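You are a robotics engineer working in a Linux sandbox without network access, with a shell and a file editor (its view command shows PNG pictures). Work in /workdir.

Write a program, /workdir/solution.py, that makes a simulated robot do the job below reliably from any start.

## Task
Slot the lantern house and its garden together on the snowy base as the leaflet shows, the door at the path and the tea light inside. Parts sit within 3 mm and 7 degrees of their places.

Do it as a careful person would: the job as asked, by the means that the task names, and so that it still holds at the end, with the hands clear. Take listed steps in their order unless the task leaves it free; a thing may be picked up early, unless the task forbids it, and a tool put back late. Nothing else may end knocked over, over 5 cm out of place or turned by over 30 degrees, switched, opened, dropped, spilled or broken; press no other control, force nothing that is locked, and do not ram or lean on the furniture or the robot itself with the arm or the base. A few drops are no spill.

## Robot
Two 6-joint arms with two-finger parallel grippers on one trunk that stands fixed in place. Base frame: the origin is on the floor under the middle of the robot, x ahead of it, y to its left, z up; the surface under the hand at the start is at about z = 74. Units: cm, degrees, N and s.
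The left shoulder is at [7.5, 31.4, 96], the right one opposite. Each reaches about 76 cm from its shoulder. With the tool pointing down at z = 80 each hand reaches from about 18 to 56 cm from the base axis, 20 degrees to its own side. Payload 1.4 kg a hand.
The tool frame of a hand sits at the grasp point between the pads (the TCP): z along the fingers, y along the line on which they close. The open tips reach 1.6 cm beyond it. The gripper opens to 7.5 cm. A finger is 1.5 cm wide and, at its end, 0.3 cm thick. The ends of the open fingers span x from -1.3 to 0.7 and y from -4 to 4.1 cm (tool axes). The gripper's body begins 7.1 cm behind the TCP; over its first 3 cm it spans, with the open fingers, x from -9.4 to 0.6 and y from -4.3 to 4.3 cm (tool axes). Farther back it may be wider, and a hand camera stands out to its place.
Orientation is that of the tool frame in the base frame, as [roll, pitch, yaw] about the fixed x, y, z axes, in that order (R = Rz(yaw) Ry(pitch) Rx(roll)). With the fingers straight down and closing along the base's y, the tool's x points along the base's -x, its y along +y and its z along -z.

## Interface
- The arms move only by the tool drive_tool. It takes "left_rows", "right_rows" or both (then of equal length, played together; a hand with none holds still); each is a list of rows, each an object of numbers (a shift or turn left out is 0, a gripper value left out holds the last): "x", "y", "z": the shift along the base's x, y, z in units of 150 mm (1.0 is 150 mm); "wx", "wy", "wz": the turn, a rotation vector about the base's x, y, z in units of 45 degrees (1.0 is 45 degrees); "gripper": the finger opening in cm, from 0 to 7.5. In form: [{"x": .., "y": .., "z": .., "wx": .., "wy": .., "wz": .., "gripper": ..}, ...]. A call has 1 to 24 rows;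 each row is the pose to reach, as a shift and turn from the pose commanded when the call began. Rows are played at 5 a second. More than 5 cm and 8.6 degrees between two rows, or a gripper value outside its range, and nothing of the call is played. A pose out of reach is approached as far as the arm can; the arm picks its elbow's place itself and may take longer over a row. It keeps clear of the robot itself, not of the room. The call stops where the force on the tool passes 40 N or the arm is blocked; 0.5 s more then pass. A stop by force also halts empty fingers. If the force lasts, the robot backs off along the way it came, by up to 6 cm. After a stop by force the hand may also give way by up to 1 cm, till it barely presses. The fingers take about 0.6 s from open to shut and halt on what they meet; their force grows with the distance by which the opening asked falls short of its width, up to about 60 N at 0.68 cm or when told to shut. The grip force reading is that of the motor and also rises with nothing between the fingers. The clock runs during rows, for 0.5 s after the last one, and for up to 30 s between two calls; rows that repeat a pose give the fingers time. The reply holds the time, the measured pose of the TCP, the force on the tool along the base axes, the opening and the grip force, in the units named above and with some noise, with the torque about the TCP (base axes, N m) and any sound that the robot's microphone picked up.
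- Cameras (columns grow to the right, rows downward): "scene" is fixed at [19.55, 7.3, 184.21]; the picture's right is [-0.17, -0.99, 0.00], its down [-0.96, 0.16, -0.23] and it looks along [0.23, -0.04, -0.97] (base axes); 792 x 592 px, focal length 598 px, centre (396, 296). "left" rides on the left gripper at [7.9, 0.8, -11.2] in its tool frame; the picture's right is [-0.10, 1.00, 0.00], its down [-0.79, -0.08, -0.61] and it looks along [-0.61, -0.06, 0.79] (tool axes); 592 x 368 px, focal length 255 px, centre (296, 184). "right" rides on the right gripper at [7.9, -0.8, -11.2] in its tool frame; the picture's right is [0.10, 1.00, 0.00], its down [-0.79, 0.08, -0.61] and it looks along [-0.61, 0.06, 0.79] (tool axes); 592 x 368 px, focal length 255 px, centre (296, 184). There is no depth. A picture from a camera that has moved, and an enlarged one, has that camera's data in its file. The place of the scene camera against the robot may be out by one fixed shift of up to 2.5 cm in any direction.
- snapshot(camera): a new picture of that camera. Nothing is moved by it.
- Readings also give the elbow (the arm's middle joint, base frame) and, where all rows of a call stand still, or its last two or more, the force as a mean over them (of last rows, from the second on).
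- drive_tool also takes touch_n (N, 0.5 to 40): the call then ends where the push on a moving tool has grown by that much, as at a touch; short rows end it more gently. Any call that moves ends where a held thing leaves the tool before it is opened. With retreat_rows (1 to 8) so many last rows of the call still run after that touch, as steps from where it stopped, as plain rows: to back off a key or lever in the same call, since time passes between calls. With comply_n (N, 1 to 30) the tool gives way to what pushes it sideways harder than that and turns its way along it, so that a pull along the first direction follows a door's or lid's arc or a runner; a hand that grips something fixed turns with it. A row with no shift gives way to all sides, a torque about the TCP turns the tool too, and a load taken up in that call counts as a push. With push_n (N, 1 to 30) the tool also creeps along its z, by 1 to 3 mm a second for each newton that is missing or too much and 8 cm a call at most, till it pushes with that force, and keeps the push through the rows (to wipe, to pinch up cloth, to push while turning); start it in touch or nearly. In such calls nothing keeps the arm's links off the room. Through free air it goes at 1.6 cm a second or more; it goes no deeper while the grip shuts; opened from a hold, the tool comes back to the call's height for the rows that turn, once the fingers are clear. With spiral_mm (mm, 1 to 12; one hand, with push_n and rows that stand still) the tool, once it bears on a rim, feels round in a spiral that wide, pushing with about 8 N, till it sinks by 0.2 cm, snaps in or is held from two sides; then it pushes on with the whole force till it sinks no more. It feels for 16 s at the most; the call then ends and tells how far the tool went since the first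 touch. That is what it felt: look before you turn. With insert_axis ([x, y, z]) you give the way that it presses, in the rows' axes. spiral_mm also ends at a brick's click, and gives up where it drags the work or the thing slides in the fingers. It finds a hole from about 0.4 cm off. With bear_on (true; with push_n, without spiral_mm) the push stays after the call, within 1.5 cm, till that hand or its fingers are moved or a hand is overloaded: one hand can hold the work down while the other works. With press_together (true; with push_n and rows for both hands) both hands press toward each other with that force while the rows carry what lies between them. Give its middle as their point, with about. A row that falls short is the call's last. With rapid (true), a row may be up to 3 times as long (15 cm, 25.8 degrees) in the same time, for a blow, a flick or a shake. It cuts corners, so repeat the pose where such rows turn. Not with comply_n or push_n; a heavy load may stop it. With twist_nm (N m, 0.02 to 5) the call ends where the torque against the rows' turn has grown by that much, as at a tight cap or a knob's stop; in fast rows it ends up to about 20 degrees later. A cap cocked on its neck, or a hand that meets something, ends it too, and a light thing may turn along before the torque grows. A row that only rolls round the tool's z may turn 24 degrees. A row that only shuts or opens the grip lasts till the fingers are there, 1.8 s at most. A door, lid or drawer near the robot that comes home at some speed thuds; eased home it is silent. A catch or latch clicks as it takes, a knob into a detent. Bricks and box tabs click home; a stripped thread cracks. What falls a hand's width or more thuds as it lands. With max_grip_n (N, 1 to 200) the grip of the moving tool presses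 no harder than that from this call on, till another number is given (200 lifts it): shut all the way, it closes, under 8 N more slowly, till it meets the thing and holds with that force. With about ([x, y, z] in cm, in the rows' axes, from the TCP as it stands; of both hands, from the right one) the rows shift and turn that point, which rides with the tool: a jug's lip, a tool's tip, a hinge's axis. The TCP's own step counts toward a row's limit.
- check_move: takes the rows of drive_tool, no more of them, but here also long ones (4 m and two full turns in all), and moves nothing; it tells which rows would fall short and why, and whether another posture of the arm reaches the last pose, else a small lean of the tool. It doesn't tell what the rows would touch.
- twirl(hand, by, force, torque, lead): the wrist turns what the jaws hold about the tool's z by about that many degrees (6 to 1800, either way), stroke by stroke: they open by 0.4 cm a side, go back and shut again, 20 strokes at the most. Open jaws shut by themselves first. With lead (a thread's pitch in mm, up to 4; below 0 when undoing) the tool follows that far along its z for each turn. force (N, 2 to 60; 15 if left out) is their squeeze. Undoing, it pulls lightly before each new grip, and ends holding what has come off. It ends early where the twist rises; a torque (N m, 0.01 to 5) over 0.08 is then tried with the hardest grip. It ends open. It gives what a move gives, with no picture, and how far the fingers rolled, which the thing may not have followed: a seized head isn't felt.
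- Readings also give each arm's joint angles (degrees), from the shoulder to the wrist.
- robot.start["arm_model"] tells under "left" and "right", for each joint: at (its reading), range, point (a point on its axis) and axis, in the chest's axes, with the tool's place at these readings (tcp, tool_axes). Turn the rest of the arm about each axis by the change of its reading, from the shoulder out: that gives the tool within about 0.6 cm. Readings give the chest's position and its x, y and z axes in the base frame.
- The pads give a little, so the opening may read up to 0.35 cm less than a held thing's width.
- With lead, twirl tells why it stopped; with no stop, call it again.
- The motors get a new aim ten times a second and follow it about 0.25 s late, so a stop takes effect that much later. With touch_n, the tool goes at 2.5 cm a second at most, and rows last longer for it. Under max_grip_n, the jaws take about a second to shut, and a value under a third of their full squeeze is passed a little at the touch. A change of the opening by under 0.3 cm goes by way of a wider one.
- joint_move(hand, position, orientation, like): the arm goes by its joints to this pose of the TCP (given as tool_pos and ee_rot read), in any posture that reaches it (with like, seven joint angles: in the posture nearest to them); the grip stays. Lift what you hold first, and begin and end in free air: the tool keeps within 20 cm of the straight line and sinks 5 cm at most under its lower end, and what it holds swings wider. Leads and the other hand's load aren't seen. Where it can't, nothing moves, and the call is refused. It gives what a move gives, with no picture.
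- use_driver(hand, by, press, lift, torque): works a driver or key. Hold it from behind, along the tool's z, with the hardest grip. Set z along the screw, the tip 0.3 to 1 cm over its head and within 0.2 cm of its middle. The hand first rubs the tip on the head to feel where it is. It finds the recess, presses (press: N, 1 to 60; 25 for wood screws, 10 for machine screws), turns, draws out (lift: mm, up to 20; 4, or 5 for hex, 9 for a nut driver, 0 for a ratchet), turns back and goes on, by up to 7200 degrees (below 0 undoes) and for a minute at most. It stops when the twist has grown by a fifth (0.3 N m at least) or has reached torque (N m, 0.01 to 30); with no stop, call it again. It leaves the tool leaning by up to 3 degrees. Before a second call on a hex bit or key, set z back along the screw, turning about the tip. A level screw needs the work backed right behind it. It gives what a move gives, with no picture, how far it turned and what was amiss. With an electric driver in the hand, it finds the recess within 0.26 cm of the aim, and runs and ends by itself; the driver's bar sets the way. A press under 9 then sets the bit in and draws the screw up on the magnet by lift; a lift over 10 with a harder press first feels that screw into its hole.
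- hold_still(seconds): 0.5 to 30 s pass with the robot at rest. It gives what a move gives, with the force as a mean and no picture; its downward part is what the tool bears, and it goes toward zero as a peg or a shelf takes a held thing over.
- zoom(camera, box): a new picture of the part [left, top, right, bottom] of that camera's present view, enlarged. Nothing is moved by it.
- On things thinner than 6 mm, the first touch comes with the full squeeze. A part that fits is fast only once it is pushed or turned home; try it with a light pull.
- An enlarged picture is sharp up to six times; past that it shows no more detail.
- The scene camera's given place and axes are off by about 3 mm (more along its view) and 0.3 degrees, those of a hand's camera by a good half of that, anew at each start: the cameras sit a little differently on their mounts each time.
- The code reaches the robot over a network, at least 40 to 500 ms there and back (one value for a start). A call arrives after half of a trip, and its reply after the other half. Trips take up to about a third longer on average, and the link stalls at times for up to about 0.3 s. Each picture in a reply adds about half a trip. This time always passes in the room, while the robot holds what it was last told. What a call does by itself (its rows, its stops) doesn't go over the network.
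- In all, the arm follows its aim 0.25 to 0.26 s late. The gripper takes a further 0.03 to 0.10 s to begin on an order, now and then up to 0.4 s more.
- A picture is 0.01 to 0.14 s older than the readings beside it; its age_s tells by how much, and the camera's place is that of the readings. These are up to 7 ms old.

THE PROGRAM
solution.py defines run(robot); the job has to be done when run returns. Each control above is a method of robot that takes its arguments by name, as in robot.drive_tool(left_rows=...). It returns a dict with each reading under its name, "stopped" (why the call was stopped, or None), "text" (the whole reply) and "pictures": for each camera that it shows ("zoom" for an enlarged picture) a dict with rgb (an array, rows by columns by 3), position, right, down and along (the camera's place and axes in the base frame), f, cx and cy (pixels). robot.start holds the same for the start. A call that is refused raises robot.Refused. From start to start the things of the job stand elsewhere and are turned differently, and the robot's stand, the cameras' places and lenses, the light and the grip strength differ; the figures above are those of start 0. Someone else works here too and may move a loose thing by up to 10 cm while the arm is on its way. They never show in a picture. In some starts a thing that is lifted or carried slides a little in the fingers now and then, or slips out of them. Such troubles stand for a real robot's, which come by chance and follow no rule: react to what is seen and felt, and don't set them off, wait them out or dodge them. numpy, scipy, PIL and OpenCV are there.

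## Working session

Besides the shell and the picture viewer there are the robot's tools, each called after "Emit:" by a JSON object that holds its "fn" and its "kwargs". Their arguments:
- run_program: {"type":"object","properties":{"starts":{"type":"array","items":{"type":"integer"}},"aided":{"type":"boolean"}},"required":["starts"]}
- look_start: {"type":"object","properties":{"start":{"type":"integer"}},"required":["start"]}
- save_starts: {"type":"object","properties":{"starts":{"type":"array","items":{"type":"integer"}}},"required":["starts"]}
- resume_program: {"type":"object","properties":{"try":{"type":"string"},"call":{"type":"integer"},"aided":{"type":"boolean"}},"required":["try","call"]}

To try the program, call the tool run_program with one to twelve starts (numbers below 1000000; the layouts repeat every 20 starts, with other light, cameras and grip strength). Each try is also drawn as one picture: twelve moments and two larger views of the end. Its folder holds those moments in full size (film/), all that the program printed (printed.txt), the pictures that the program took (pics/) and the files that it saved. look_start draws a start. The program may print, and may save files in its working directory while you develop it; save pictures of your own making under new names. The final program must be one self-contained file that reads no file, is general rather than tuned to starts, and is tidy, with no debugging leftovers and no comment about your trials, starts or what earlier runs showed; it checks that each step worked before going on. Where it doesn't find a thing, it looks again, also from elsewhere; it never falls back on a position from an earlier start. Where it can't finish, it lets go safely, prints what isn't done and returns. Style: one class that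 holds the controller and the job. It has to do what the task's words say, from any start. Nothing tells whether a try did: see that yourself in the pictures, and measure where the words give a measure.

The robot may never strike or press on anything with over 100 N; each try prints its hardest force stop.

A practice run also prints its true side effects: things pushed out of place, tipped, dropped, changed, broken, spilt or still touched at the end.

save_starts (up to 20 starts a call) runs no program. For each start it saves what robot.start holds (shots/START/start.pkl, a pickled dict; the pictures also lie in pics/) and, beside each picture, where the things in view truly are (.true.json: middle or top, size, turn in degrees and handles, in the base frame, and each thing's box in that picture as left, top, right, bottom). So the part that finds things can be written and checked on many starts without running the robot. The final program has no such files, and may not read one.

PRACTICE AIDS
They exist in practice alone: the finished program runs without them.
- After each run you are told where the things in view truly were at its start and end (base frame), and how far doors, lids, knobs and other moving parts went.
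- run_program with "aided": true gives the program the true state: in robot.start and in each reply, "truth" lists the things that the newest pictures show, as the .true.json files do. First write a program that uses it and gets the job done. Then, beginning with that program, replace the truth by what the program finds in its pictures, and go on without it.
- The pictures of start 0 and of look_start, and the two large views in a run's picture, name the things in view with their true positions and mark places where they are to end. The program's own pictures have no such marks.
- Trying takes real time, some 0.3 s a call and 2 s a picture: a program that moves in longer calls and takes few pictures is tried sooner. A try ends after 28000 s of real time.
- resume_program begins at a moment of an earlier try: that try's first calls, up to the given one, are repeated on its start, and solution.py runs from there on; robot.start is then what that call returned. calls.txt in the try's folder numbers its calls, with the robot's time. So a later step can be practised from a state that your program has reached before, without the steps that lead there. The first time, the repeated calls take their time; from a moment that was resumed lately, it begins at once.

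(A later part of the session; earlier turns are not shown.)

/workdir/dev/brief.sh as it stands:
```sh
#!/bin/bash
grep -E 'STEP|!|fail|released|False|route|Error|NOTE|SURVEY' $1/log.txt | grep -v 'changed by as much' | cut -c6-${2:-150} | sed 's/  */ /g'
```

Emit:
{"fn": "run_program", "kwargs": {"starts": [72,73,75,76,78,79], "aided": true}}

```text
start 72: the program ran to its end; ended at 2006 s after 1068 calls; force stops 0; side effects: none; picture: runs/025_start72/film.png
truly, at the start (base frame, cm): snowy base middle [35.5, 0.3, 76.2], turned 172.0 degrees; battery tea light middle [52.9, 18.5, 76.6], turned 173.0 degrees; door wall middle [28.8, 27.0, 78.2], turned -95.0 degrees; window wall middle [34.3, 26.6, 78.2], turned -95.0 degrees; gable wall middle [28.6, -11.1, 79.5], turned -5.0 degrees; gable wall middle [28.1, -16.3, 79.5], turned -5.0 degrees; folded roof middle [45.8, -18.6, 78.3], turned -95.0 degrees; chimney middle [24.6, -29.3, 75.3], turned 174.0 degrees; tabbed tree half middle [40.2, 30.6, 78.8], turned -95.0 degrees; pointed tree half middle [25.7, -21.6, 79.0], turned -5.0 degrees; tabbed tree half middle [39.4, 22.1, 78.8], turned -95.0 degrees; pointed tree half middle [34.1, -22.3, 79.0], turned -5.0 degrees; picket fence middle [46.1, 29.6, 76.8], turned -95.0 degrees; snowman middle [45.4, 21.1, 78.1], turned -95.0 degrees; teal project board middle [38.9, 4.6, 74.9], turned -95.0 degrees; lantern house leaflet middle [71.7, -2.4, 87.3], turned -94.0 degrees
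truly, at the end (base frame, cm): snowy base middle [35.5, 0.3, 76.2], turned 172.0 degrees; battery tea light middle [35.1, -2.1, 78.8], turned 136.0 degrees; door wall middle [35.6, 0.5, 79.4], turned -8.0 degrees; window wall middle [34.7, -5.0, 79.4], turned -8.0 degrees; gable wall middle [38.7, -2.7, 81.7], turned 81.0 degrees; gable wall middle [31.6, -1.7, 81.7], turned 82.0 degrees; folded roof middle [35.2, -2.2, 85.2], turned 172.0 degrees; chimney middle [24.6, -29.3, 75.3], turned 174.0 degrees; tabbed tree half middle [36.1, 30.9, 75.5], turned -95.0 degrees; pointed tree half middle [25.7, -21.6, 79.0], turned -5.0 degrees; tabbed tree half middle [43.2, -4.5, 80.0], turned -8.0 degrees; pointed tree half middle [43.2, -4.5, 81.2], turned 81.0 degrees; picket fence middle [44.8, 12.9, 76.8], turned -158.0 degrees; snowman middle [33.3, 6.3, 79.3], turned 172.0 degrees
the second gable slipped out of the fingers; looking round
the fingers missed the chimney; looking round
the fingers missed the chimney; looking round
the fingers missed the chimney; looking round
the fingers missed the chimney; looking round
the fingers missed the chimney; looking round
GIVEUP chimney
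the first tabbed half slipped out of the fingers; looking round
the second tabbed half slipped out of the fingers; looking round
the second tabbed half is not where it was; looking round
the second tabbed half is not where it was; looking round
the second tabbed half is not where it was; looking round
the second tabbed half is not where it was; looking round
GIVEUP second tabbed half
the fence slipped out of the fingers; looking round
the fence is not where it was; looking round
no hand can bring the fence to its place; looking round
the fence is not where it was; looking round
no hand can bring the fence to its place; looking round
GIVEUP fence
undone []

start 73: the program ran to its end; ended at 1950 s after 1025 calls; force stops 0; side effects: lantern back on the floor; picture: runs/025_start73/film.png
truly, at the start (base frame, cm): snowy base middle [52.7, 0.4, 76.2], turned 135.0 degrees; battery tea light middle [63.6, 26.8, 76.6], turned -144.0 degrees; door wall middle [37.5, 23.5, 78.2], turned -90.0 degrees; window wall middle [43.0, 23.5, 78.2], turned -90.0 degrees; gable wall middle [40.5, -14.5, 79.5], turned 0.0 degrees; gable wall middle [40.5, -19.7, 79.5], turned 0.0 degrees; folded roof middle [43.7, -32.3, 78.0], turned -92.0 degrees; chimney middle [36.3, -7.7, 76.9], turned -38.0 degrees; tabbed tree half middle [48.5, 28.0, 78.8], turned -90.0 degrees; pointed tree half middle [38.5, -25.2, 79.0], turned 0.0 degrees; tabbed tree half middle [48.5, 19.5, 78.8], turned -90.0 degrees; pointed tree half middle [47.0, -25.2, 79.0], turned 0.0 degrees; picket fence middle [54.5, 27.5, 76.8], turned -90.0 degrees; snowman middle [54.5, 19.0, 78.1], turned -90.0 degrees; teal project board middle [49.5, 2.0, 74.9], turned -90.0 degrees
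truly, at the end (base frame, cm): snowy base middle [42.3, 3.5, 76.2], turned 138.0 degrees; battery tea light middle [40.6, 1.5, 78.8], turned -123.0 degrees; door wall middle [42.5, 3.7, 79.4], turned -42.0 degrees; window wall middle [35.2, 10.8, 0.1], turned 167.0 degrees; gable wall middle [40.5, -14.5, 79.5], turned 0.0 degrees; gable wall middle [40.5, -19.7, 79.5], turned 0.0 degrees; folded roof middle [43.7, -32.4, 78.0], turned -92.0 degrees; chimney middle [36.4, -7.7, 76.9], turned -39.0 degrees; tabbed tree half middle [48.6, 28.0, 78.8], turned -90.0 degrees; pointed tree half middle [38.5, -25.2, 79.0], turned 0.0 degrees; tabbed tree half middle [46.1, -4.7, 80.0], turned -42.0 degrees; pointed tree half middle [46.0, -4.7, 81.2], turned 49.0 degrees; picket fence middle [50.1, 4.2, 78.1], turned -42.0 degrees; snowman middle [39.8, -3.5, 77.2], turned -42.0 degrees
the window wall slipped out of the fingers; looking round
no hand can bring the window wall to its place; looking round
no hand can bring the window wall to its place; looking round
no hand can bring the window wall to its place; looking round
no hand can bring the window wall to its place; looking round
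GIVEUP window wall
the first tabbed half is not where it was; looking round
the second tabbed half is not where it was; looking round
the second tabbed half is not where it was; looking round
the second tabbed half is not where it was; looking round
the second tabbed half is not where it was; looking round
the second tabbed half is not where it was; looking round
GIVEUP second tabbed half
the snowman slipped out of the fingers; looking round
the fingers missed the snowman; looking round
the fingers missed the snowman; looking round
the fingers missed the snowman; looking round
GIVEUP snowman
the fingers missed the door wall; looking round
the fingers missed the door wall; looking round
the door wall is not where it was; looking round
the fence slipped out of the fingers; looking round
undone []

start 75: the program ran to its end; ended at 1914 s after 1074 calls; force stops 0; side effects: none; picture: runs/025_start75/film.png
truly, at the start (base frame, cm): snowy base middle [38.5, 7.0, 76.2], turned -90.0 degrees; battery tea light middle [51.9, 14.7, 76.6], turned 177.0 degrees; door wall middle [27.5, 28.5, 78.2], turned -90.0 degrees; window wall middle [33.0, 28.5, 78.2], turned -90.0 degrees; gable wall middle [30.5, -9.5, 79.5], turned 0.0 degrees; gable wall middle [30.5, -14.7, 79.5], turned 0.0 degrees; folded roof middle [42.5, -12.6, 78.3], turned -95.0 degrees; chimney middle [50.5, 8.7, 76.9], turned -32.0 degrees; tabbed tree half middle [38.5, 33.0, 78.8], turned -90.0 degrees; pointed tree half middle [28.5, -20.2, 79.0], turned 0.0 degrees; tabbed tree half middle [38.5, 24.5, 78.8], turned -90.0 degrees; pointed tree half middle [37.0, -20.2, 79.0], turned 0.0 degrees; picket fence middle [44.5, 32.5, 76.8], turned -90.0 degrees; snowman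 middle [44.5, 24.0, 78.1], turned -90.0 degrees; teal project board middle [39.5, 7.0, 74.9], turned -90.0 degrees
truly, at the end (base frame, cm): snowy base middle [33.7, 5.7, 76.2], turned -75.0 degrees; battery tea light middle [41.7, -7.0, 76.6], turned 176.0 degrees; door wall middle [33.4, 5.5, 79.4], turned -75.0 degrees; window wall middle [38.8, 7.0, 79.4], turned -75.0 degrees; gable wall middle [35.2, 9.8, 81.7], turned 15.0 degrees; gable wall middle [37.0, 2.8, 81.7], turned 15.0 degrees; folded roof middle [36.1, 6.2, 85.1], turned -75.0 degrees; chimney middle [36.6, 4.3, 87.7], turned -75.0 degrees; tabbed tree half middle [46.5, 4.5, 75.0], turned 157.0 degrees; pointed tree half middle [28.5, -20.2, 79.0], turned 0.0 degrees; tabbed tree half middle [35.0, 14.6, 80.0], turned -75.0 degrees; pointed tree half middle [35.0, 14.6, 81.2], turned 15.0 degrees; picket fence middle [26.8, 9.2, 78.1], turned 105.0 degrees; snowman middle [29.1, 1.4, 79.3], turned -75.0 degrees
the tea light slipped out of the fingers; looking round
no hand can bring the tea light to its place; looking round
no hand can bring the tea light to its place; looking round
GIVEUP tea light
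the second gable slipped out of the fingers; looking round
the roof slipped out of the fingers; looking round
the second tabbed half slipped out of the fingers; looking round
the second tabbed half was not found; looking round
no hand can bring the second tabbed half to its place; looking round
the second tabbed half was not found; looking round
no hand can bring the second tabbed half to its place; looking round
GIVEUP second tabbed half
undone []

start 76: the program ran to its end; ended at 1649 s after 888 calls; force stops 0; side effects: none; picture: runs/025_start76/film.png
truly, at the start (base frame, cm): snowy base middle [39.5, 6.3, 76.2], turned -175.0 degrees; battery tea light middle [57.1, 26.8, 76.6], turned -151.0 degrees; door wall middle [32.5, 28.5, 78.2], turned -90.0 degrees; window wall middle [38.0, 28.5, 78.2], turned -90.0 degrees; gable wall middle [35.5, -9.5, 79.5], turned 0.0 degrees; gable wall middle [35.5, -14.7, 79.5], turned 0.0 degrees; folded roof middle [56.3, -24.3, 77.9], turned -159.0 degrees; chimney middle [58.4, 5.0, 76.9], turned -79.0 degrees; tabbed tree half middle [43.5, 33.0, 78.8], turned -90.0 degrees; pointed tree half middle [33.5, -20.2, 79.0], turned 0.0 degrees; tabbed tree half middle [43.5, 24.5, 78.8], turned -90.0 degrees; pointed tree half middle [42.0, -20.2, 79.0], turned 0.0 degrees; picket fence middle [49.5, 32.5, 76.8], turned -90.0 degrees; snowman middle [49.5, 24.0, 78.1], turned -90.0 degrees; teal project board middle [44.5, 7.0, 74.9], turned -90.0 degrees
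truly, at the end (base frame, cm): snowy base middle [39.5, 6.3, 76.2], turned -175.0 degrees; battery tea light middle [57.1, 26.8, 76.6], turned -151.0 degrees; door wall middle [39.5, 6.6, 79.4], turned -175.0 degrees; window wall middle [39.9, 1.0, 79.4], turned 5.0 degrees; gable wall middle [43.3, 4.1, 81.7], turned -85.0 degrees; gable wall middle [36.1, 3.5, 81.7], turned 95.0 degrees; folded roof middle [39.7, 3.8, 85.1], turned -175.0 degrees; chimney middle [37.8, 3.6, 87.7], turned 5.0 degrees; tabbed tree half middle [31.1, 6.8, 80.0], turned -175.0 degrees; pointed tree half middle [31.1, 6.8, 81.2], turned 95.0 degrees; tabbed tree half middle [48.1, 3.5, 80.0], turned 4.0 degrees; pointed tree half middle [48.1, 3.5, 81.2], turned 94.0 degrees; picket fence middle [44.2, 12.5, 78.1], turned -175.0 degrees; snowman middle [36.1, 11.6, 79.3], turned -176.0 degrees
the fingers missed the tea light; looking round
no hand can bring the tea light to its place; looking round
the tea light is not where it was; looking round
the tea light is not where it was; looking round
GIVEUP tea light
the door wall slipped out of the fingers; looking round
the second gable slipped out of the fingers; looking round
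the second tabbed half slipped out of the fingers; looking round
the first pointed half is not where it was; looking round
the snowman slipped out of the fingers; looking round
undone []

start 78: the program ran to its end; ended at 2224 s after 1055 calls; force stops 0; side effects: lantern front on the floor; picture: runs/025_start78/film.png
truly, at the start (base frame, cm): snowy base middle [48.5, 2.0, 76.2], turned -90.0 degrees; battery tea light middle [60.9, 26.4, 76.6], turned 73.0 degrees; door wall middle [37.5, 23.5, 78.2], turned -90.0 degrees; window wall middle [43.0, 23.5, 78.2], turned -90.0 degrees; gable wall middle [40.5, -14.5, 79.5], turned 0.0 degrees; gable wall middle [40.5, -19.7, 79.5], turned 0.0 degrees; folded roof middle [50.2, -32.9, 77.9], turned 8.0 degrees; chimney middle [36.3, -4.8, 76.9], turned -152.0 degrees; tabbed tree half middle [48.5, 28.0, 78.8], turned -90.0 degrees; pointed tree half middle [38.5, -25.2, 79.0], turned 0.0 degrees; tabbed tree half middle [48.5, 19.5, 78.8], turned -90.0 degrees; pointed tree half middle [47.0, -25.2, 79.0], turned 0.0 degrees; picket fence middle [54.5, 27.5, 76.8], turned -90.0 degrees; snowman middle [54.5, 19.0, 78.1], turned -90.0 degrees; teal project board middle [49.5, 2.0, 74.9], turned -90.0 degrees
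truly, at the end (base frame, cm): snowy base middle [41.2, 2.3, 76.2], turned 121.0 degrees; battery tea light middle [39.1, 1.1, 78.8], turned 67.0 degrees; window wall middle [36.6, -0.4, 79.4], turned -59.0 degrees; gable wall middle [40.5, -14.5, 79.5], turned 0.0 degrees; gable wall middle [40.5, -19.7, 79.5], turned 0.0 degrees; folded roof middle [50.2, -32.9, 77.9], turned 8.0 degrees; chimney middle [38.9, -37.3, 76.0], turned 175.0 degrees; tabbed tree half middle [38.0, 10.1, 80.0], turned 121.0 degrees; pointed tree half middle [38.0, 10.2, 81.2], turned 31.0 degrees; tabbed tree half middle [42.3, -6.6, 80.0], turned -59.0 degrees; pointed tree half middle [42.3, -6.6, 81.2], turned 31.0 degrees; picket fence middle [48.8, 0.8, 78.1], turned -59.0 degrees; snowman middle [45.2, 7.1, 78.4], turned -64.0 degrees
the chimney slipped out of the fingers; looking round
the door wall slipped out of the fingers; looking round
the door wall was not found; looking round
the door wall was not found; looking round
the door wall was not found; looking round
the door wall was not found; looking round
GIVEUP door wall
the snowman slipped out of the fingers; looking round
the snowman is not where it was; looking round
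the snowman is not where it was; looking round
no hand can bring the snowman to its place; looking round
the right camera did not find its bearings; looking round
GIVEUP snowman
undone []

start 79: the program ran to its end; ended at 1694 s after 904 calls; force stops 0; side effects: none; picture: runs/025_start79/film.png
truly, at the start (base frame, cm): snowy base middle [37.7, 4.6, 76.2], turned -16.0 degrees; battery tea light middle [43.6, 26.4, 76.6], turned 68.0 degrees; door wall middle [22.5, 28.5, 78.2], turned -90.0 degrees; window wall middle [28.0, 28.5, 78.2], turned -90.0 degrees; gable wall middle [25.5, -9.5, 79.5], turned 0.0 degrees; gable wall middle [25.5, -14.7, 79.5], turned 0.0 degrees; folded roof middle [45.0, -20.9, 78.3], turned 32.0 degrees; chimney middle [35.1, 19.3, 76.9], turned -82.0 degrees; tabbed tree half middle [33.5, 33.0, 78.8], turned -90.0 degrees; pointed tree half middle [23.5, -20.2, 79.0], turned 0.0 degrees; tabbed tree half middle [33.5, 24.5, 78.8], turned -90.0 degrees; pointed tree half middle [32.0, -20.2, 79.0], turned 0.0 degrees; picket fence middle [39.5, 32.5, 76.8], turned -90.0 degrees; snowman middle [39.5, 24.0, 78.1], turned -90.0 degrees; teal project board middle [34.5, 7.0, 74.9], turned -90.0 degrees; lantern house leaflet middle [68.1, 3.7, 87.3], turned -78.0 degrees
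truly, at the end (base frame, cm): snowy base middle [34.3, 1.4, 76.2], turned -1.0 degrees; battery tea light middle [34.3, 3.9, 78.8], turned -41.0 degrees; door wall middle [34.2, 1.1, 79.4], turned -1.0 degrees; window wall middle [34.3, 6.7, 79.4], turned -1.0 degrees; gable wall middle [25.0, -10.6, 80.5], turned -90.0 degrees; gable wall middle [37.9, 3.8, 81.7], turned -91.0 degrees; folded roof middle [45.0, -20.9, 78.3], turned 32.0 degrees; chimney middle [35.1, 19.3, 76.9], turned -82.0 degrees; tabbed tree half middle [29.5, 33.0, 75.5], turned -90.0 degrees; pointed tree half middle [23.5, -20.2, 79.0], turned 0.0 degrees; tabbed tree half middle [26.1, 4.9, 80.0], turned -1.0 degrees; pointed tree half middle [26.1, 4.9, 81.2], turned 90.0 degrees; picket fence middle [29.0, -4.4, 78.1], turned 180.0 degrees; snowman middle [37.2, -4.2, 79.3], turned -1.0 degrees
the first gable slipped out of the fingers; looking round
the fingers missed the first gable; looking round
no hand can bring the first gable to its place; looking round
the first gable is not where it was; looking round
no hand can bring the first gable to its place; looking round
GIVEUP first gable
the second gable slipped out of the fingers; looking round
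no hand can bring the second gable to its place; looking round
the second tabbed half slipped out of the fingers; looking round
the second tabbed half is not where it was; looking round
the second tabbed half was not found; looking round
the second tabbed half is not where it was; looking round
the second tabbed half is not where it was; looking round
GIVEUP second tabbed half
undone []
```

```bash
cd /workdir; for s in 72 76; do echo == $s; bash dev/brief.sh runs/025_start$s 150 | grep -v "SURVEY\|SITS\|FINAL" | head -52; done
```

```text
== 72
c0 NOTE plan {'second pointed half': 19, 'second gable': 13, 'fence': 24, 'first tabbed half': 28}
c17 released chimney [-13.24 -33.14 -3.82 88.52 -0.93 -0.69] 0.80/136 not seated
c25 released roof [-12.83 14.69 -6.7 0.26 -0.84 93. ] 0.92/379 not seated
c33 released tea light [14.66 23.11 -2.31 0.07 0.4 5.92] 0.90/111 not seated
c36 STEP tea light base left 2.1 [ 0.07 -0.02 0.78 -1.31 -9.94 -14.96] w 3.6
c76 STEP door wall base left 0.9 [ 0. 0. 4.6 0. -0. 0. ] w 0.3
c136 STEP window wall base left 0.7 [ 0. 0. 4.6 0. -10. 0. ] w 0.3
c198 STEP first gable base right 0.8 [ 0. 0. 7. 0. -10. 0.] w 0.3
c254 STEP second gable base right 0.8 [ 0. 0. 7. 0. -10. 0.] w 0.3
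c276 NOTE the second gable slipped out of the fingers; looking round
c286 released second gable [-14.73 4.05 -0.24 54.89 56.14 -64.46] 0.69/108 not seated
c298 released second gable [-15.21 1.32 -1.32 -0.62 0.07 -86.42] 0.76/345 not seated
c298 STEP second gable base right 0.8 [ 0. 0. 7. 0. -10. 0.] w 0.3
c346 STEP roof base right 0.8 [ -0.3 0. 5.4 15.69 -0. 179.32] w 0.3
c399 STEP chimney roof right 7.2 [ 0. 0. 3.35 -36.72 -36.72 -84.46] w 2.2
c417 NOTE the fingers missed the chimney; looking round
c426 STEP chimney roof right 7.3 [ 0. 0. 3.35 -36.72 -36.72 -84.46] w 2.2
c428 ! right hand out of reach, approached as far as the arm can: row 6 (row 6: the arm would meet the robot's body; short by 1.0 cm and 0.0 d
c441 NOTE the fingers missed the chimney; looking round
c450 STEP chimney roof right 7.1 [ 0. 0. 3.35 -36.72 -36.72 -84.46] w 2.2
c465 NOTE the fingers missed the chimney; looking round
c474 STEP chimney roof right 7.3 [ 0. 0. 3.35 -36.72 -36.72 -84.46] w 2.2
c489 NOTE the fingers missed the chimney; looking round
c498 STEP chimney roof right 7.4 [ 0. 0. 3.35 -36.72 -36.72 -84.46] w 2.2
c513 NOTE the fingers missed the chimney; looking round
c513 NOTE GIVEUP there was no headway {'chimney'}
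c513 NOTE GIVEUP chimney
c528 STEP first tabbed half base left 0.9 [ 0. 0. 5.7 0. -10. 0. ] w 0.3
c544 ! heard: thud
c545 NOTE the first tabbed half slipped out of the fingers; looking round
c564 released first tabbed half [-0.94 16.3 -1.1 64.76 0.79 0.25] 0.71/194 not seated
c564 STEP first tabbed half HANDOVER left 7.2 [ 0. 0.22 0.77 -54.34 54.34 77.6 ] w 4.8 [ -9.46 1.88 13.48 41.16 -1.12 -19.17] [ 0.
c605 STEP first tabbed half base right 0.4 [ 0.15 0. 5.83 0. -9.99 0. ] w 0.3
c648 STEP second tabbed half base left 0.8 [ 0. 0. 5.7 15.69 -0. 179.32] w 0.3
c669 ! stopped in row 7 (left hand): the held thing left the tool
c669 NOTE the second tabbed half slipped out of the fingers; looking round
c741 released second tabbed half [ 7.89 32.28 0.95 40.6 -78.02 -32.1 ] 0.75/181 not seated
c741 STEP second tabbed half HANDOVER left 9.0 [ 0. 0.22 3.02 -54.34 54.34 77.6 ] w 3.8 [ -3.56 0.91 19.16 32.32 -35.61 -31.5 ] [ 0
c746 NOTE the second tabbed half is not where it was; looking round
c752 released second tabbed half [ 9.42 34.78 1.42 -0.07 -99.04 5.75] 0.73/200 not seated
c756 STEP second tabbed half HANDOVER left 14.1 [ 0.6 0. 3.9 0. 90. 0. ] w 0.3 [ -3.5 -10.61 15.67 38.2 -25.95 64.51] [ 0. 0. 5.7
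c761 NOTE the second tabbed half is not where it was; looking round
c766 released second tabbed half [ 8.77 34.28 3.68 6.41 -126.01 -2.07] 0.66/96 not seated
c777 released second tabbed half [ 5.2 25.39 -3.24 30.65 -7.41 -81.94] 0.73/134 not seated
c777 STEP second tabbed half base right 1.8 [ 0. 0. 5.7 31.26 -0. 177.27] w 0.3
c791 NOTE the second tabbed half is not where it was; looking round
c847 released second tabbed half [ 4.88 24.33 -4.47 14.27 -5.37 -84.68] 0.74/145 not seated
c847 STEP second tabbed half base left 1.3 [ 0. 0. 5.7 0. -10. 0. ] w 0.3
c856 NOTE the second tabbed half is not where it was; looking round
c856 NOTE GIVEUP there was no headway {'second pointed half', 'second tabbed half'}
c856 NOTE GIVEUP second tabbed half
c869 STEP first pointed half base right 2.3 [ 1.26 0. 5. 0. -10. 0. ] w 0.3
== 76
c0 NOTE plan {'snowman': 32, 'second gable': 11, 'door wall': 42, 'second tabbed half': 33}
c16 released chimney [-12.06 2.06 -4.09 0.06 -0.07 -78.77] 0.97/88 not seated
c19 released tea light [ -0.72 1.01 1.4 139.68 103.69 0.24] 0.66/77 not seated
c29 released roof [-13.95 29.04 -7.13 -4.69 -1.08 16.14] 0.93/467 not seated
c33 STEP tea light board right 3.3 [ 0.05 -0.05 0.78 -65.31 -157.68 -5.71] w 3.6 [ -6.12 -38.87 2.53 135.94 108.8 0.45]
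c60 NOTE the fingers missed the tea light; looking round
c69 route tea light 1000.0 9s
c69 NOTE no hand can bring the tea light to its place; looking round
c79 released tea light [ -0.38 1.68 1.95 159.65 44.24 -0.34] 0.65/105 not seated
c81 route tea light 17.2 15s
c81 STEP tea light HANDOVER right 17.2 [ -0. -0.35 1.09 -90.73 90.73 52.38] w 3.6 [ -4.99 -5.14 17.86 5.49 -85.62 -137. ] [-0.07
c88 NOTE the tea light is not where it was; looking round
c107 released tea light [ 1.17 0.19 1.39 -16.42 -173.17 0.49] 0.66/84 not seated
c107 route tea light 18.5 12s
c107 STEP tea light HANDOVER left 18.5 [ -0.07 0. 0.78 179.32 -0. 15.69] w 3.6 [ -5.51 -13.2 19.9 38.58 -132.85 112.83] [ -0.0
c115 NOTE the tea light is not where it was; looking round
c115 NOTE GIVEUP there was no headway {'tea light'}
c115 NOTE GIVEUP tea light
c128 STEP door wall base left 0.7 [ 0. 0. 4.6 0. -0. 0. ] w 0.3
c160 NOTE the door wall slipped out of the fingers; looking round
c164 ! heard: thud
c170 released door wall [ 4.12 -8.01 0.69 103.63 -14.3 -20.9 ] 0.93/285 not seated
c172 STEP door wall HANDOVER left 11.1 [ -4.3 0.01 3.8 0. 127.28 127.28] w 5.6 [-10.23 -10.85 12.89 41.78 20.5 20.89] [ 0. 0. 
c212 STEP door wall base right 0.5 [ 0.06 0. 4.44 0. -19.55 0. ] w 0.3
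c249 STEP window wall base left 0.7 [ 0. 0. 4.6 0. -10. 0. ] w 0.3
c309 STEP first gable base left 1.2 [ 0. 0. 7. 0. -20. 0.] w 0.3
c373 STEP second gable base right 0.8 [ 0. 0. 7. 0. -10. 0.] w 0.3
c394 NOTE the second gable slipped out of the fingers; looking round
c406 released second gable [18.02 -0.05 -2.23 47.59 55.25 70.12] 0.72/220 not seated
c420 released first pointed half [23.05 -8.01 -2.2 2.26 2.01 85.62] 0.79/179 not seated
c420 STEP second gable base right 4.2 [ 0. 0. 7. 0. -30. 0.] w 0.3
c463 STEP roof base right 1.0 [ -0.3 0. 5.4 31.26 -0. 177.27] w 0.3
c508 STEP chimney roof left 2.5 [ 0. 0. 2.3 61.56 -0. 169.14] w 2.6
c558 STEP first tabbed half base left 0.9 [ 0. 0. 5.7 0. -10. 0. ] w 0.3
c611 STEP second tabbed half base left 1.1 [ 0. 0. 5.7 31.26 -0. 177.27] w 0.3
c634 NOTE the second tabbed half slipped out of the fingers; looking round
c645 STEP first pointed half base right 5.1 [ 0. 0. 7.16 0. -40. 0. ] w 0.3
c650 NOTE the first pointed half is not where it was; looking round
c655 released first pointed half [23.05 -7.86 -2.2 -0.19 -0.08 85.66] 0.89/176 not seated
c658 STEP first pointed half base right 5.1 [ 0. 0. 7.16 0. -40. 0. ] w 0.3
c724 STEP second pointed half base right 2.2 [ 1.26 0. 5. 0. -10. 0. ] w 0.3
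c775 STEP snowman base left 0.7 [ 0. 0. 4.3 0. -0. 180. ] w 0.3
c800 NOTE the snowman slipped out of the fingers; looking round
c811 STEP fence base left 0.6 [ 0. 0. 2.2 0. -0. 180. ] w 0.3
c888 NOTE undone []
```

```bash
cd /workdir && grep -h "DROP" runs/025_start*/log.txt | cut -c6-100; grep -n "^TABLE\|^SAFE\|^BOARD\|^RACKS" -A1 src/b_models.py | head -30
```

```text
c276 DROP second gable at [ -9.02 -21.83  15.19]
c545 DROP first tabbed half at [ 3.8   4.94 24.88]
c1001 DROP fence at [ 4.6   6.99 12.76]
c184 DROP window wall at [-6.49 20.78 14.04]
c496 DROP snowman at [ 6.52 16.38 13.91]
c920 DROP fence at [-1.58  2.65 11.55]
c79 DROP tea light at [-3.43 -0.26 11.1 ]
c325 DROP second gable at [ -8.76 -21.26  15.23]
c425 DROP roof at [  3.08 -16.58  14.95]
c639 DROP second tabbed half at [-1.45 -2.06 22.62]
c160 DROP door wall at [-5.02 -0.4   6.52]
c394 DROP second gable at [ -8.94 -21.72  13.7 ]
c634 DROP second tabbed half at [-13.44  -0.03  12.64]
c800 DROP snowman at [-8.4   4.87 12.2 ]
c63 DROP chimney at [ -8.99 -39.13   1.98]
c189 DROP door wall at [-8.63  0.68  6.89]
c834 DROP snowman at [-5.29  5.93 11.83]
c235 DROP first gable at [ -8.79 -16.37  11.85]
c369 DROP second gable at [ 2.1  -7.06 19.89]
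c554 DROP second tabbed half at [-0.76 26.01 13.49]
5:BOARD_OVER_FLOOR, TABLE_Z, BOARD_HALF, BASE_HEIGHT, PLY = 74.9, -0.9, (14.95, 30.95), 2.2, 0.3
6:TABLE, SAFE_GROUND = np.array([(-21, -55), (45, 48)]), np.array([(-15, -46), (15, 31)])
7-OAK, TEAL, GRID, WHITE = (207, 180, 142), (50, 97, 97), (85, 130, 128), (235, 229, 220)
--
182:RACKS = {'door wall': (-12, 21.5, -90, 4.8), 'window wall': (-6.5, 21.5, -90, 4.8),
183-         'first gable': (-9, -16.5, 0, 4.0), 'second gable': (-9, -21.7, 0, 4.0),
```

View /workdir/runs/025_start73/film.png

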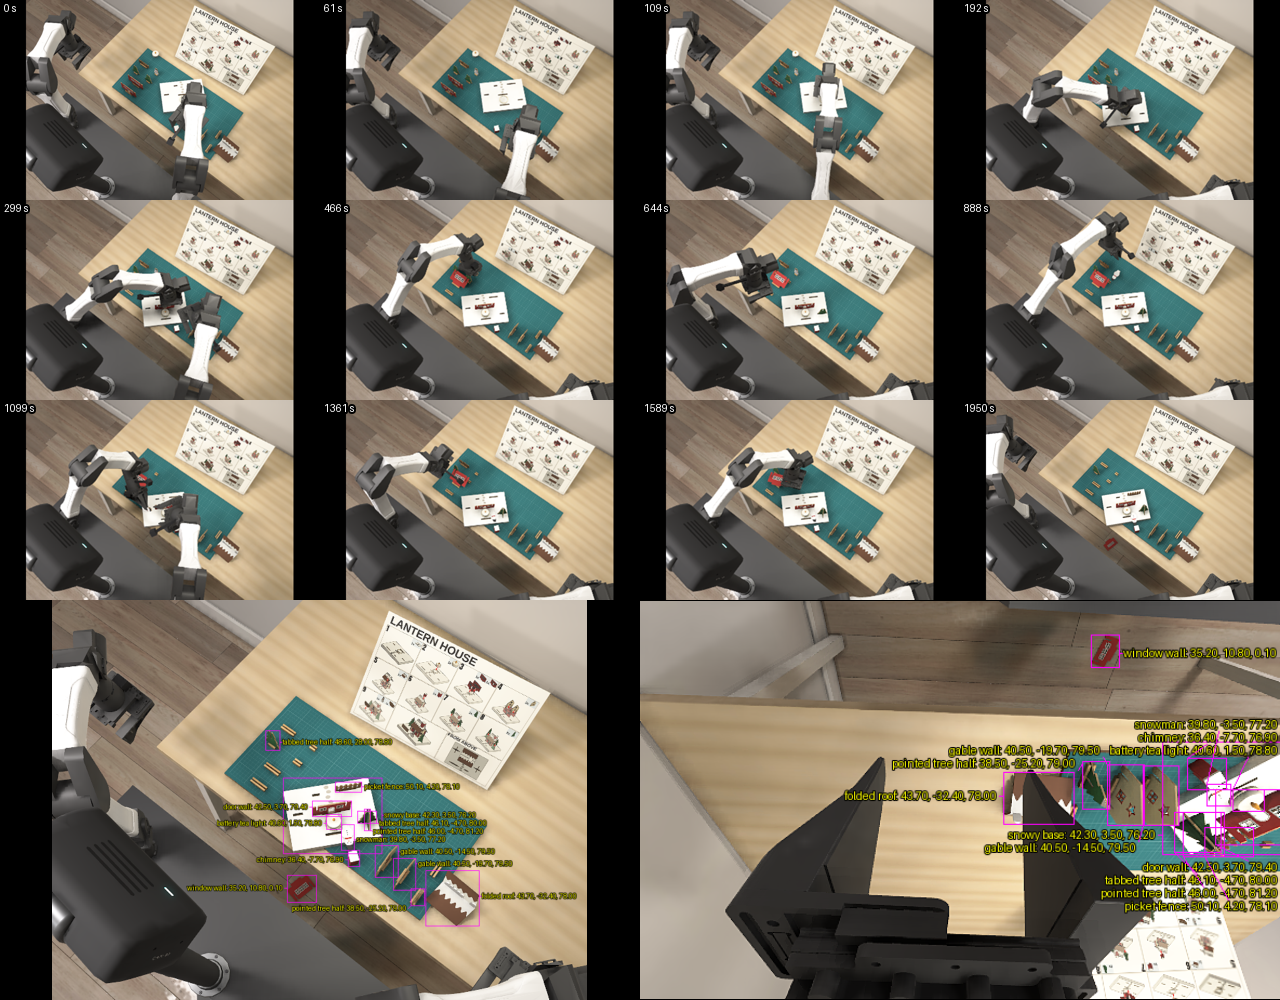

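```bash
cd /workdir && for s in 73 75 78 79; do echo == $s; bash dev/brief.sh runs/025_start$s 125 | grep -v "SURVEY\|SITS\|FINAL\|route" | awk '/slipped/{n=11} n>0{print;n--}' | head -44; done
```

```text
== 73
c184 NOTE the window wall slipped out of the fingers; looking round
c194 released window wall [ 13.11 -20.72 -0.45 56.35 -21.95 -42.28] 0.99/246 not seated
c196 NOTE no hand can bring the window wall to its place; looking round
c200 released window wall [ 13.16 -20.73 -0.43 55.87 -22.29 -41.4 ] 0.96/348 not seated
c202 NOTE no hand can bring the window wall to its place; looking round
c206 released window wall [ 13.16 -20.73 -0.43 55.82 -22.27 -41.33] 0.97/355 not seated
c208 NOTE no hand can bring the window wall to its place; looking round
c212 released window wall [ 13.17 -20.73 -0.42 55.89 -22.34 -41.3 ] 0.96/355 not seated
c214 NOTE no hand can bring the window wall to its place; looking round
c214 NOTE GIVEUP there was no headway {'chimney', 'window wall', 'first gable', 'second gable', 'roof'}
c214 NOTE GIVEUP window wall
c496 NOTE the snowman slipped out of the fingers; looking round
c505 released snowman [ -2.72 -16.04 0.83 54.47 123.65 79.55] 0.93/133 not seated
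c507 STEP snowman HANDOVER left 9.0 [ 0. 0.22 1.67 -54.34 54.34 77.6 ] w 3.0 [-10.21 0.62 17.17 32.1 -14.1
c547 STEP snowman HANDOVER right 14.7 [-0. 0. 4.27 0. 0.36 0. ] w 0.3 [ -8.6 0.2 12.01 15.52 -45.91 8
c568 STEP snowman HANDOVER left 10.9 [-0.44 0. 3.13 0. 89.63 0. ] w 0.3 [ -9.2 2.86 16.94 24.89 -36.21 72
c586 ! stopped in row 1 (right hand): the held thing left the tool
c588 NOTE the fingers missed the snowman; looking round
c596 STEP snowman HANDOVER left 10.2 [-0.43 -0. 3.09 -2.29 89.36 -1.7 ] w 0.3 [-17.8 6.58 12.24 46.77 -14.67 65
c615 ! stopped in row 1 (right hand): the held thing left the tool
c617 NOTE the fingers missed the snowman; looking round
c625 STEP snowman HANDOVER left 11.2 [-0.44 -0.01 2.97 -2.02 89.56 -1.57] w 0.3 [-19.24 4.02 19.01 22.6 -34.13 74
c920 NOTE the fence slipped out of the fingers; looking round
c941 released fence [ 1.46 0. 0.77 5.35 -21.09 -0.13] 0.68/329 not seated
c941 STEP fence base left 1.6 [ 0. 0. 2.2 61.56 -0. 169.14] w 0.3
c967 ! heard: thud, thud
c1025 NOTE undone []
== 75
c79 NOTE the tea light slipped out of the fingers; looking round
c99 released tea light [ 5.81 -13.21 -2.57 0.65 -0.76 3.7 ] 0.83/115 not seated
c99 NOTE no hand can bring the tea light to its place; looking round
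c103 released tea light [ 5.68 -13.37 -2.48 -0.07 -1.1 3.57] 0.79/96 not seated
c107 NOTE no hand can bring the tea light to its place; looking round
c113 released tea light [ 5.66 -13.35 -2.42 -0.2 -0.8 3.49] 0.81/95 not seated
c117 NOTE GIVEUP there was no headway {'tea light'}
c117 NOTE GIVEUP tea light
c128 STEP door wall base left 0.9 [ 0. 0. 4.6 0. -0. 0. ] w 0.3
c188 STEP window wall base left 0.7 [ 0. 0. 4.6 0. -0. 0. ] w 0.3
c250 STEP first gable base left 0.9 [ 0. 0. 7. 0. -10. 0.] w 0.3
c325 NOTE the second gable slipped out of the fingers; looking round
c330 released second gable [-10.79 -15.71 9.6 -38.74 -16.33 -7.37] 0.76/110 not seated
c341 released second gable [-10.75 -15.27 -2.2 -0.24 -0.05 -14.77] 0.83/271 not seated
c341 STEP second gable base right 0.9 [ 0. 0. 7. 0. -10. 0.] w 0.3
c400 STEP roof base right 0.9 [ -0.3 0. 5.4 15.69 -0. 179.32] w 0.3
c424 ! heard: thud
c425 NOTE the roof slipped out of the fingers; looking round
c435 released roof [ 18. 1.86 -6.76 0.12 0.12 -18.47] 0.92/510 not seated
c446 released tea light [ 5.53 -13.3 -2.04 -1.07 -1.95 -5.53] 0.96/60 not seated
c446 STEP roof base right 0.9 [ -0.3 0. 5.4 15.69 -0. 179.32] w 0.3
c488 STEP chimney roof left 0.8 [ 0. 0. 2.3 0. -10. 0. ] w 2.6
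c554 STEP first tabbed half base left 1.0 [ 0. 0. 5.7 0. -20. 0. ] w 0.3
c615 STEP second tabbed half base left 0.7 [ 0. 0. 5.7 15.69 -0. 179.32] w 0.3
c638 ! heard: thud
c639 NOTE the second tabbed half slipped out of the fingers; looking round
c715 NOTE the second tabbed half was not found; looking round
c723 released second tabbed half [-6.78 15.76 -1.24 83.56 40.29 40.93] 0.66/99 not seated
c725 NOTE no hand can bring the second tabbed half to its place; looking round
c810 NOTE the second tabbed half was not found; looking round
c887 released second tabbed half [-6.86 15.76 -1.37 84.91 39.83 41.79] 0.68/49 not seated
c887 NOTE no hand can bring the second tabbed half to its place; looking round
c887 NOTE GIVEUP there was no headway {'second pointed half', 'second tabbed half'}
c887 NOTE GIVEUP second tabbed half
c898 STEP first pointed half base right 4.0 [ 0. 0. 7.12 0. -30. 0. ] w 0.3
c953 STEP snowman base left 0.6 [ 0. 0. 4.3 0. -0. 0. ] w 0.3
== 78
c63 NOTE the chimney slipped out of the fingers; looking round
c68 ! heard: thud
c74 released chimney [-13.64 -3.25 -4.4 -6.21 -0.42 -12.38] 0.91/128 not seated
c78 STEP base left [ -0.99 0.01 2.2 0. -0. -90. ] [ -8. -0. 2.2 0. 0. 120. ]
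c102 STEP tea light base left 2.6 [ 0.14 0. 0.85 0. -20. 0. ] w 3.6
c158 STEP door wall base left 0.6 [ 0. 0. 4.6 0. -10. 0. ] w 0.3
c189 NOTE the door wall slipped out of the fingers; looking round
c193 ! heard: thud, thud
c272 NOTE the door wall was not found; looking round
c352 NOTE the door wall was not found; looking round
c438 NOTE the door wall was not found; looking round
c518 NOTE the door wall was not found; looking round
c518 NOTE GIVEUP there was no headway {'first gable', 'second gable', 'chimney', 'door wall', 'roof'}
c518 NOTE GIVEUP door wall
c532 STEP window wall base left 0.7 [ 0. 0. 4.6 0. -10. 0. ] w 0.3
c581 STEP first tabbed half base left 1.1 [ 0. 0. 5.7 0. -20. 0. ] w 0.3
c644 STEP second tabbed half base left 0.7 [ 0. 0. 5.7 0. -0. 180. ] w 0.3
c834 NOTE the snowman slipped out of the fingers; looking round
c845 released snowman [ 13.15 -20.81 -2.14 -30.71 64.81 147.07] 0.81/89 not seated
c847 STEP snowman base left 7.8 [ 0. 0. 5.45 0. -0. 90. ] w 1.2
c852 NOTE the snowman is not where it was; looking round
c902 released snowman [ 21.45 -0.22 0.53 123.54 -17.49 72.69] 0.73/87 not seated
c902 STEP snowman HANDOVER left 16.8 [-0.31 0. 3.2 0. 90. 0. ] w 0.3 [-10.47 9.44 15.78 28.37 -24.27 78
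c915 NOTE the snowman is not where it was; looking round
c936 released snowman [ 20.38 -0.52 0.05 126.32 -34.45 94.35] 0.70/77 not seated
c936 NOTE no hand can bring the snowman to its place; looking round
c949 released snowman [ 27.65 -2.74 2.52 143.67 -55.61 -72.03] 0.70/149 not seated
c951 STEP snowman HANDOVER right 14.0 [ 0.31 0. 3.2 -127.28 -0. 127.28] w 0.3 [-14.85 2.92 16.06 -37.
== 79
c235 NOTE the first gable slipped out of the fingers; looking round
c247 released first gable [-13.34 4.98 -1.43 28.21 -28.03 -86.25] 0.72/192 not seated
c252 STEP first gable HANDOVER left 9.2 [ -0.85 0.22 1.12 -54.34 -54.34 -77.6 ] w 6.6 [ 3.18 -0.32 13.14 45.88 -5.44
c270 NOTE the fingers missed the first gable; looking round
c287 released first gable [ 17.8 -11.07 2.36 0.23 -105.38 0.85] 0.74/217 not seated
c287 NOTE no hand can bring the first gable to its place; looking round
c312 released first gable [ -1.96 5.55 0.78 26.33 10.22 -86.85] 0.73/105 not seated
c312 STEP first gable base left 1.2 [ 0. 0. 7. 0. -0. 180.] w 0.3
c316 NOTE the first gable is not where it was; looking round
c326 released first gable [ 6.11 -11.06 0.74 -2.2 -83.45 3.12] 0.70/309 not seated
c337 released first gable [ -0.64 -11.49 2.06 2.22 -99. -1.99] 0.68/217 not seated
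c369 NOTE the second gable slipped out of the fingers; looking round
c377 released second gable [ 21.87 2.34 -2.23 83.47 -41.8 -45.79] 0.95/124 not seated
c381 NOTE no hand can bring the second gable to its place; looking round
c386 released second gable [ 21.87 2.4 -2.09 82.18 -43.49 -43.73] 0.96/245 not seated
c389 STEP second gable HANDOVER right 7.9 [ 0.85 0.22 1.12 -54.34 54.34 77.6 ] w 6.6 [ -3.37 -11.37 12.87 3
c436 STEP second gable base left 0.6 [ 0.2 0. 6.92 0. -20.17 0. ] w 0.3
c479 STEP first tabbed half base left 0.6 [ 0. 0. 5.7 0. -0. 0. ] w 0.3
c533 STEP second tabbed half base left 0.8 [ 0. 0. 5.7 15.69 -0. 179.32] w 0.3
c554 NOTE the second tabbed half slipped out of the fingers; looking round
c594 released second tabbed half [ -9.08 33.14 1.8 50.43 -66.58 -36.45] 0.68/172 not seated
c594 STEP second tabbed half HANDOVER left 8.1 [ 0. 0.22 0.77 -54.34 54.34 77.6 ] w 4.8 [ 1.87 -5.5 13.19 
c600 NOTE the second tabbed half is not where it was; looking round
c675 NOTE the second tabbed half was not found; looking round
c692 released second tabbed half [-16.6 32.42 1.9 36.63 104.4 61.89] 0.79/174 not seated
c692 STEP second tabbed half HANDOVER left 11.0 [ 0. 0.22 0.77 -54.34 -54.34 -77.6 ] w 4.8 [-6.26 -2.67 15.26 46.
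c699 NOTE the second tabbed half is not where it was; looking round
c719 released second tabbed half [-10.67 30.1 3.22 45.04 -87.06 -50.61] 0.73/177 not seated
c719 STEP second tabbed half HANDOVER left 7.5 [ 0. 0.22 0.77 -54.34 54.34 77.6 ] w 4.8 [ -5.18 -1.1 13.68 
c726 NOTE the second tabbed half is not where it was; looking round
```

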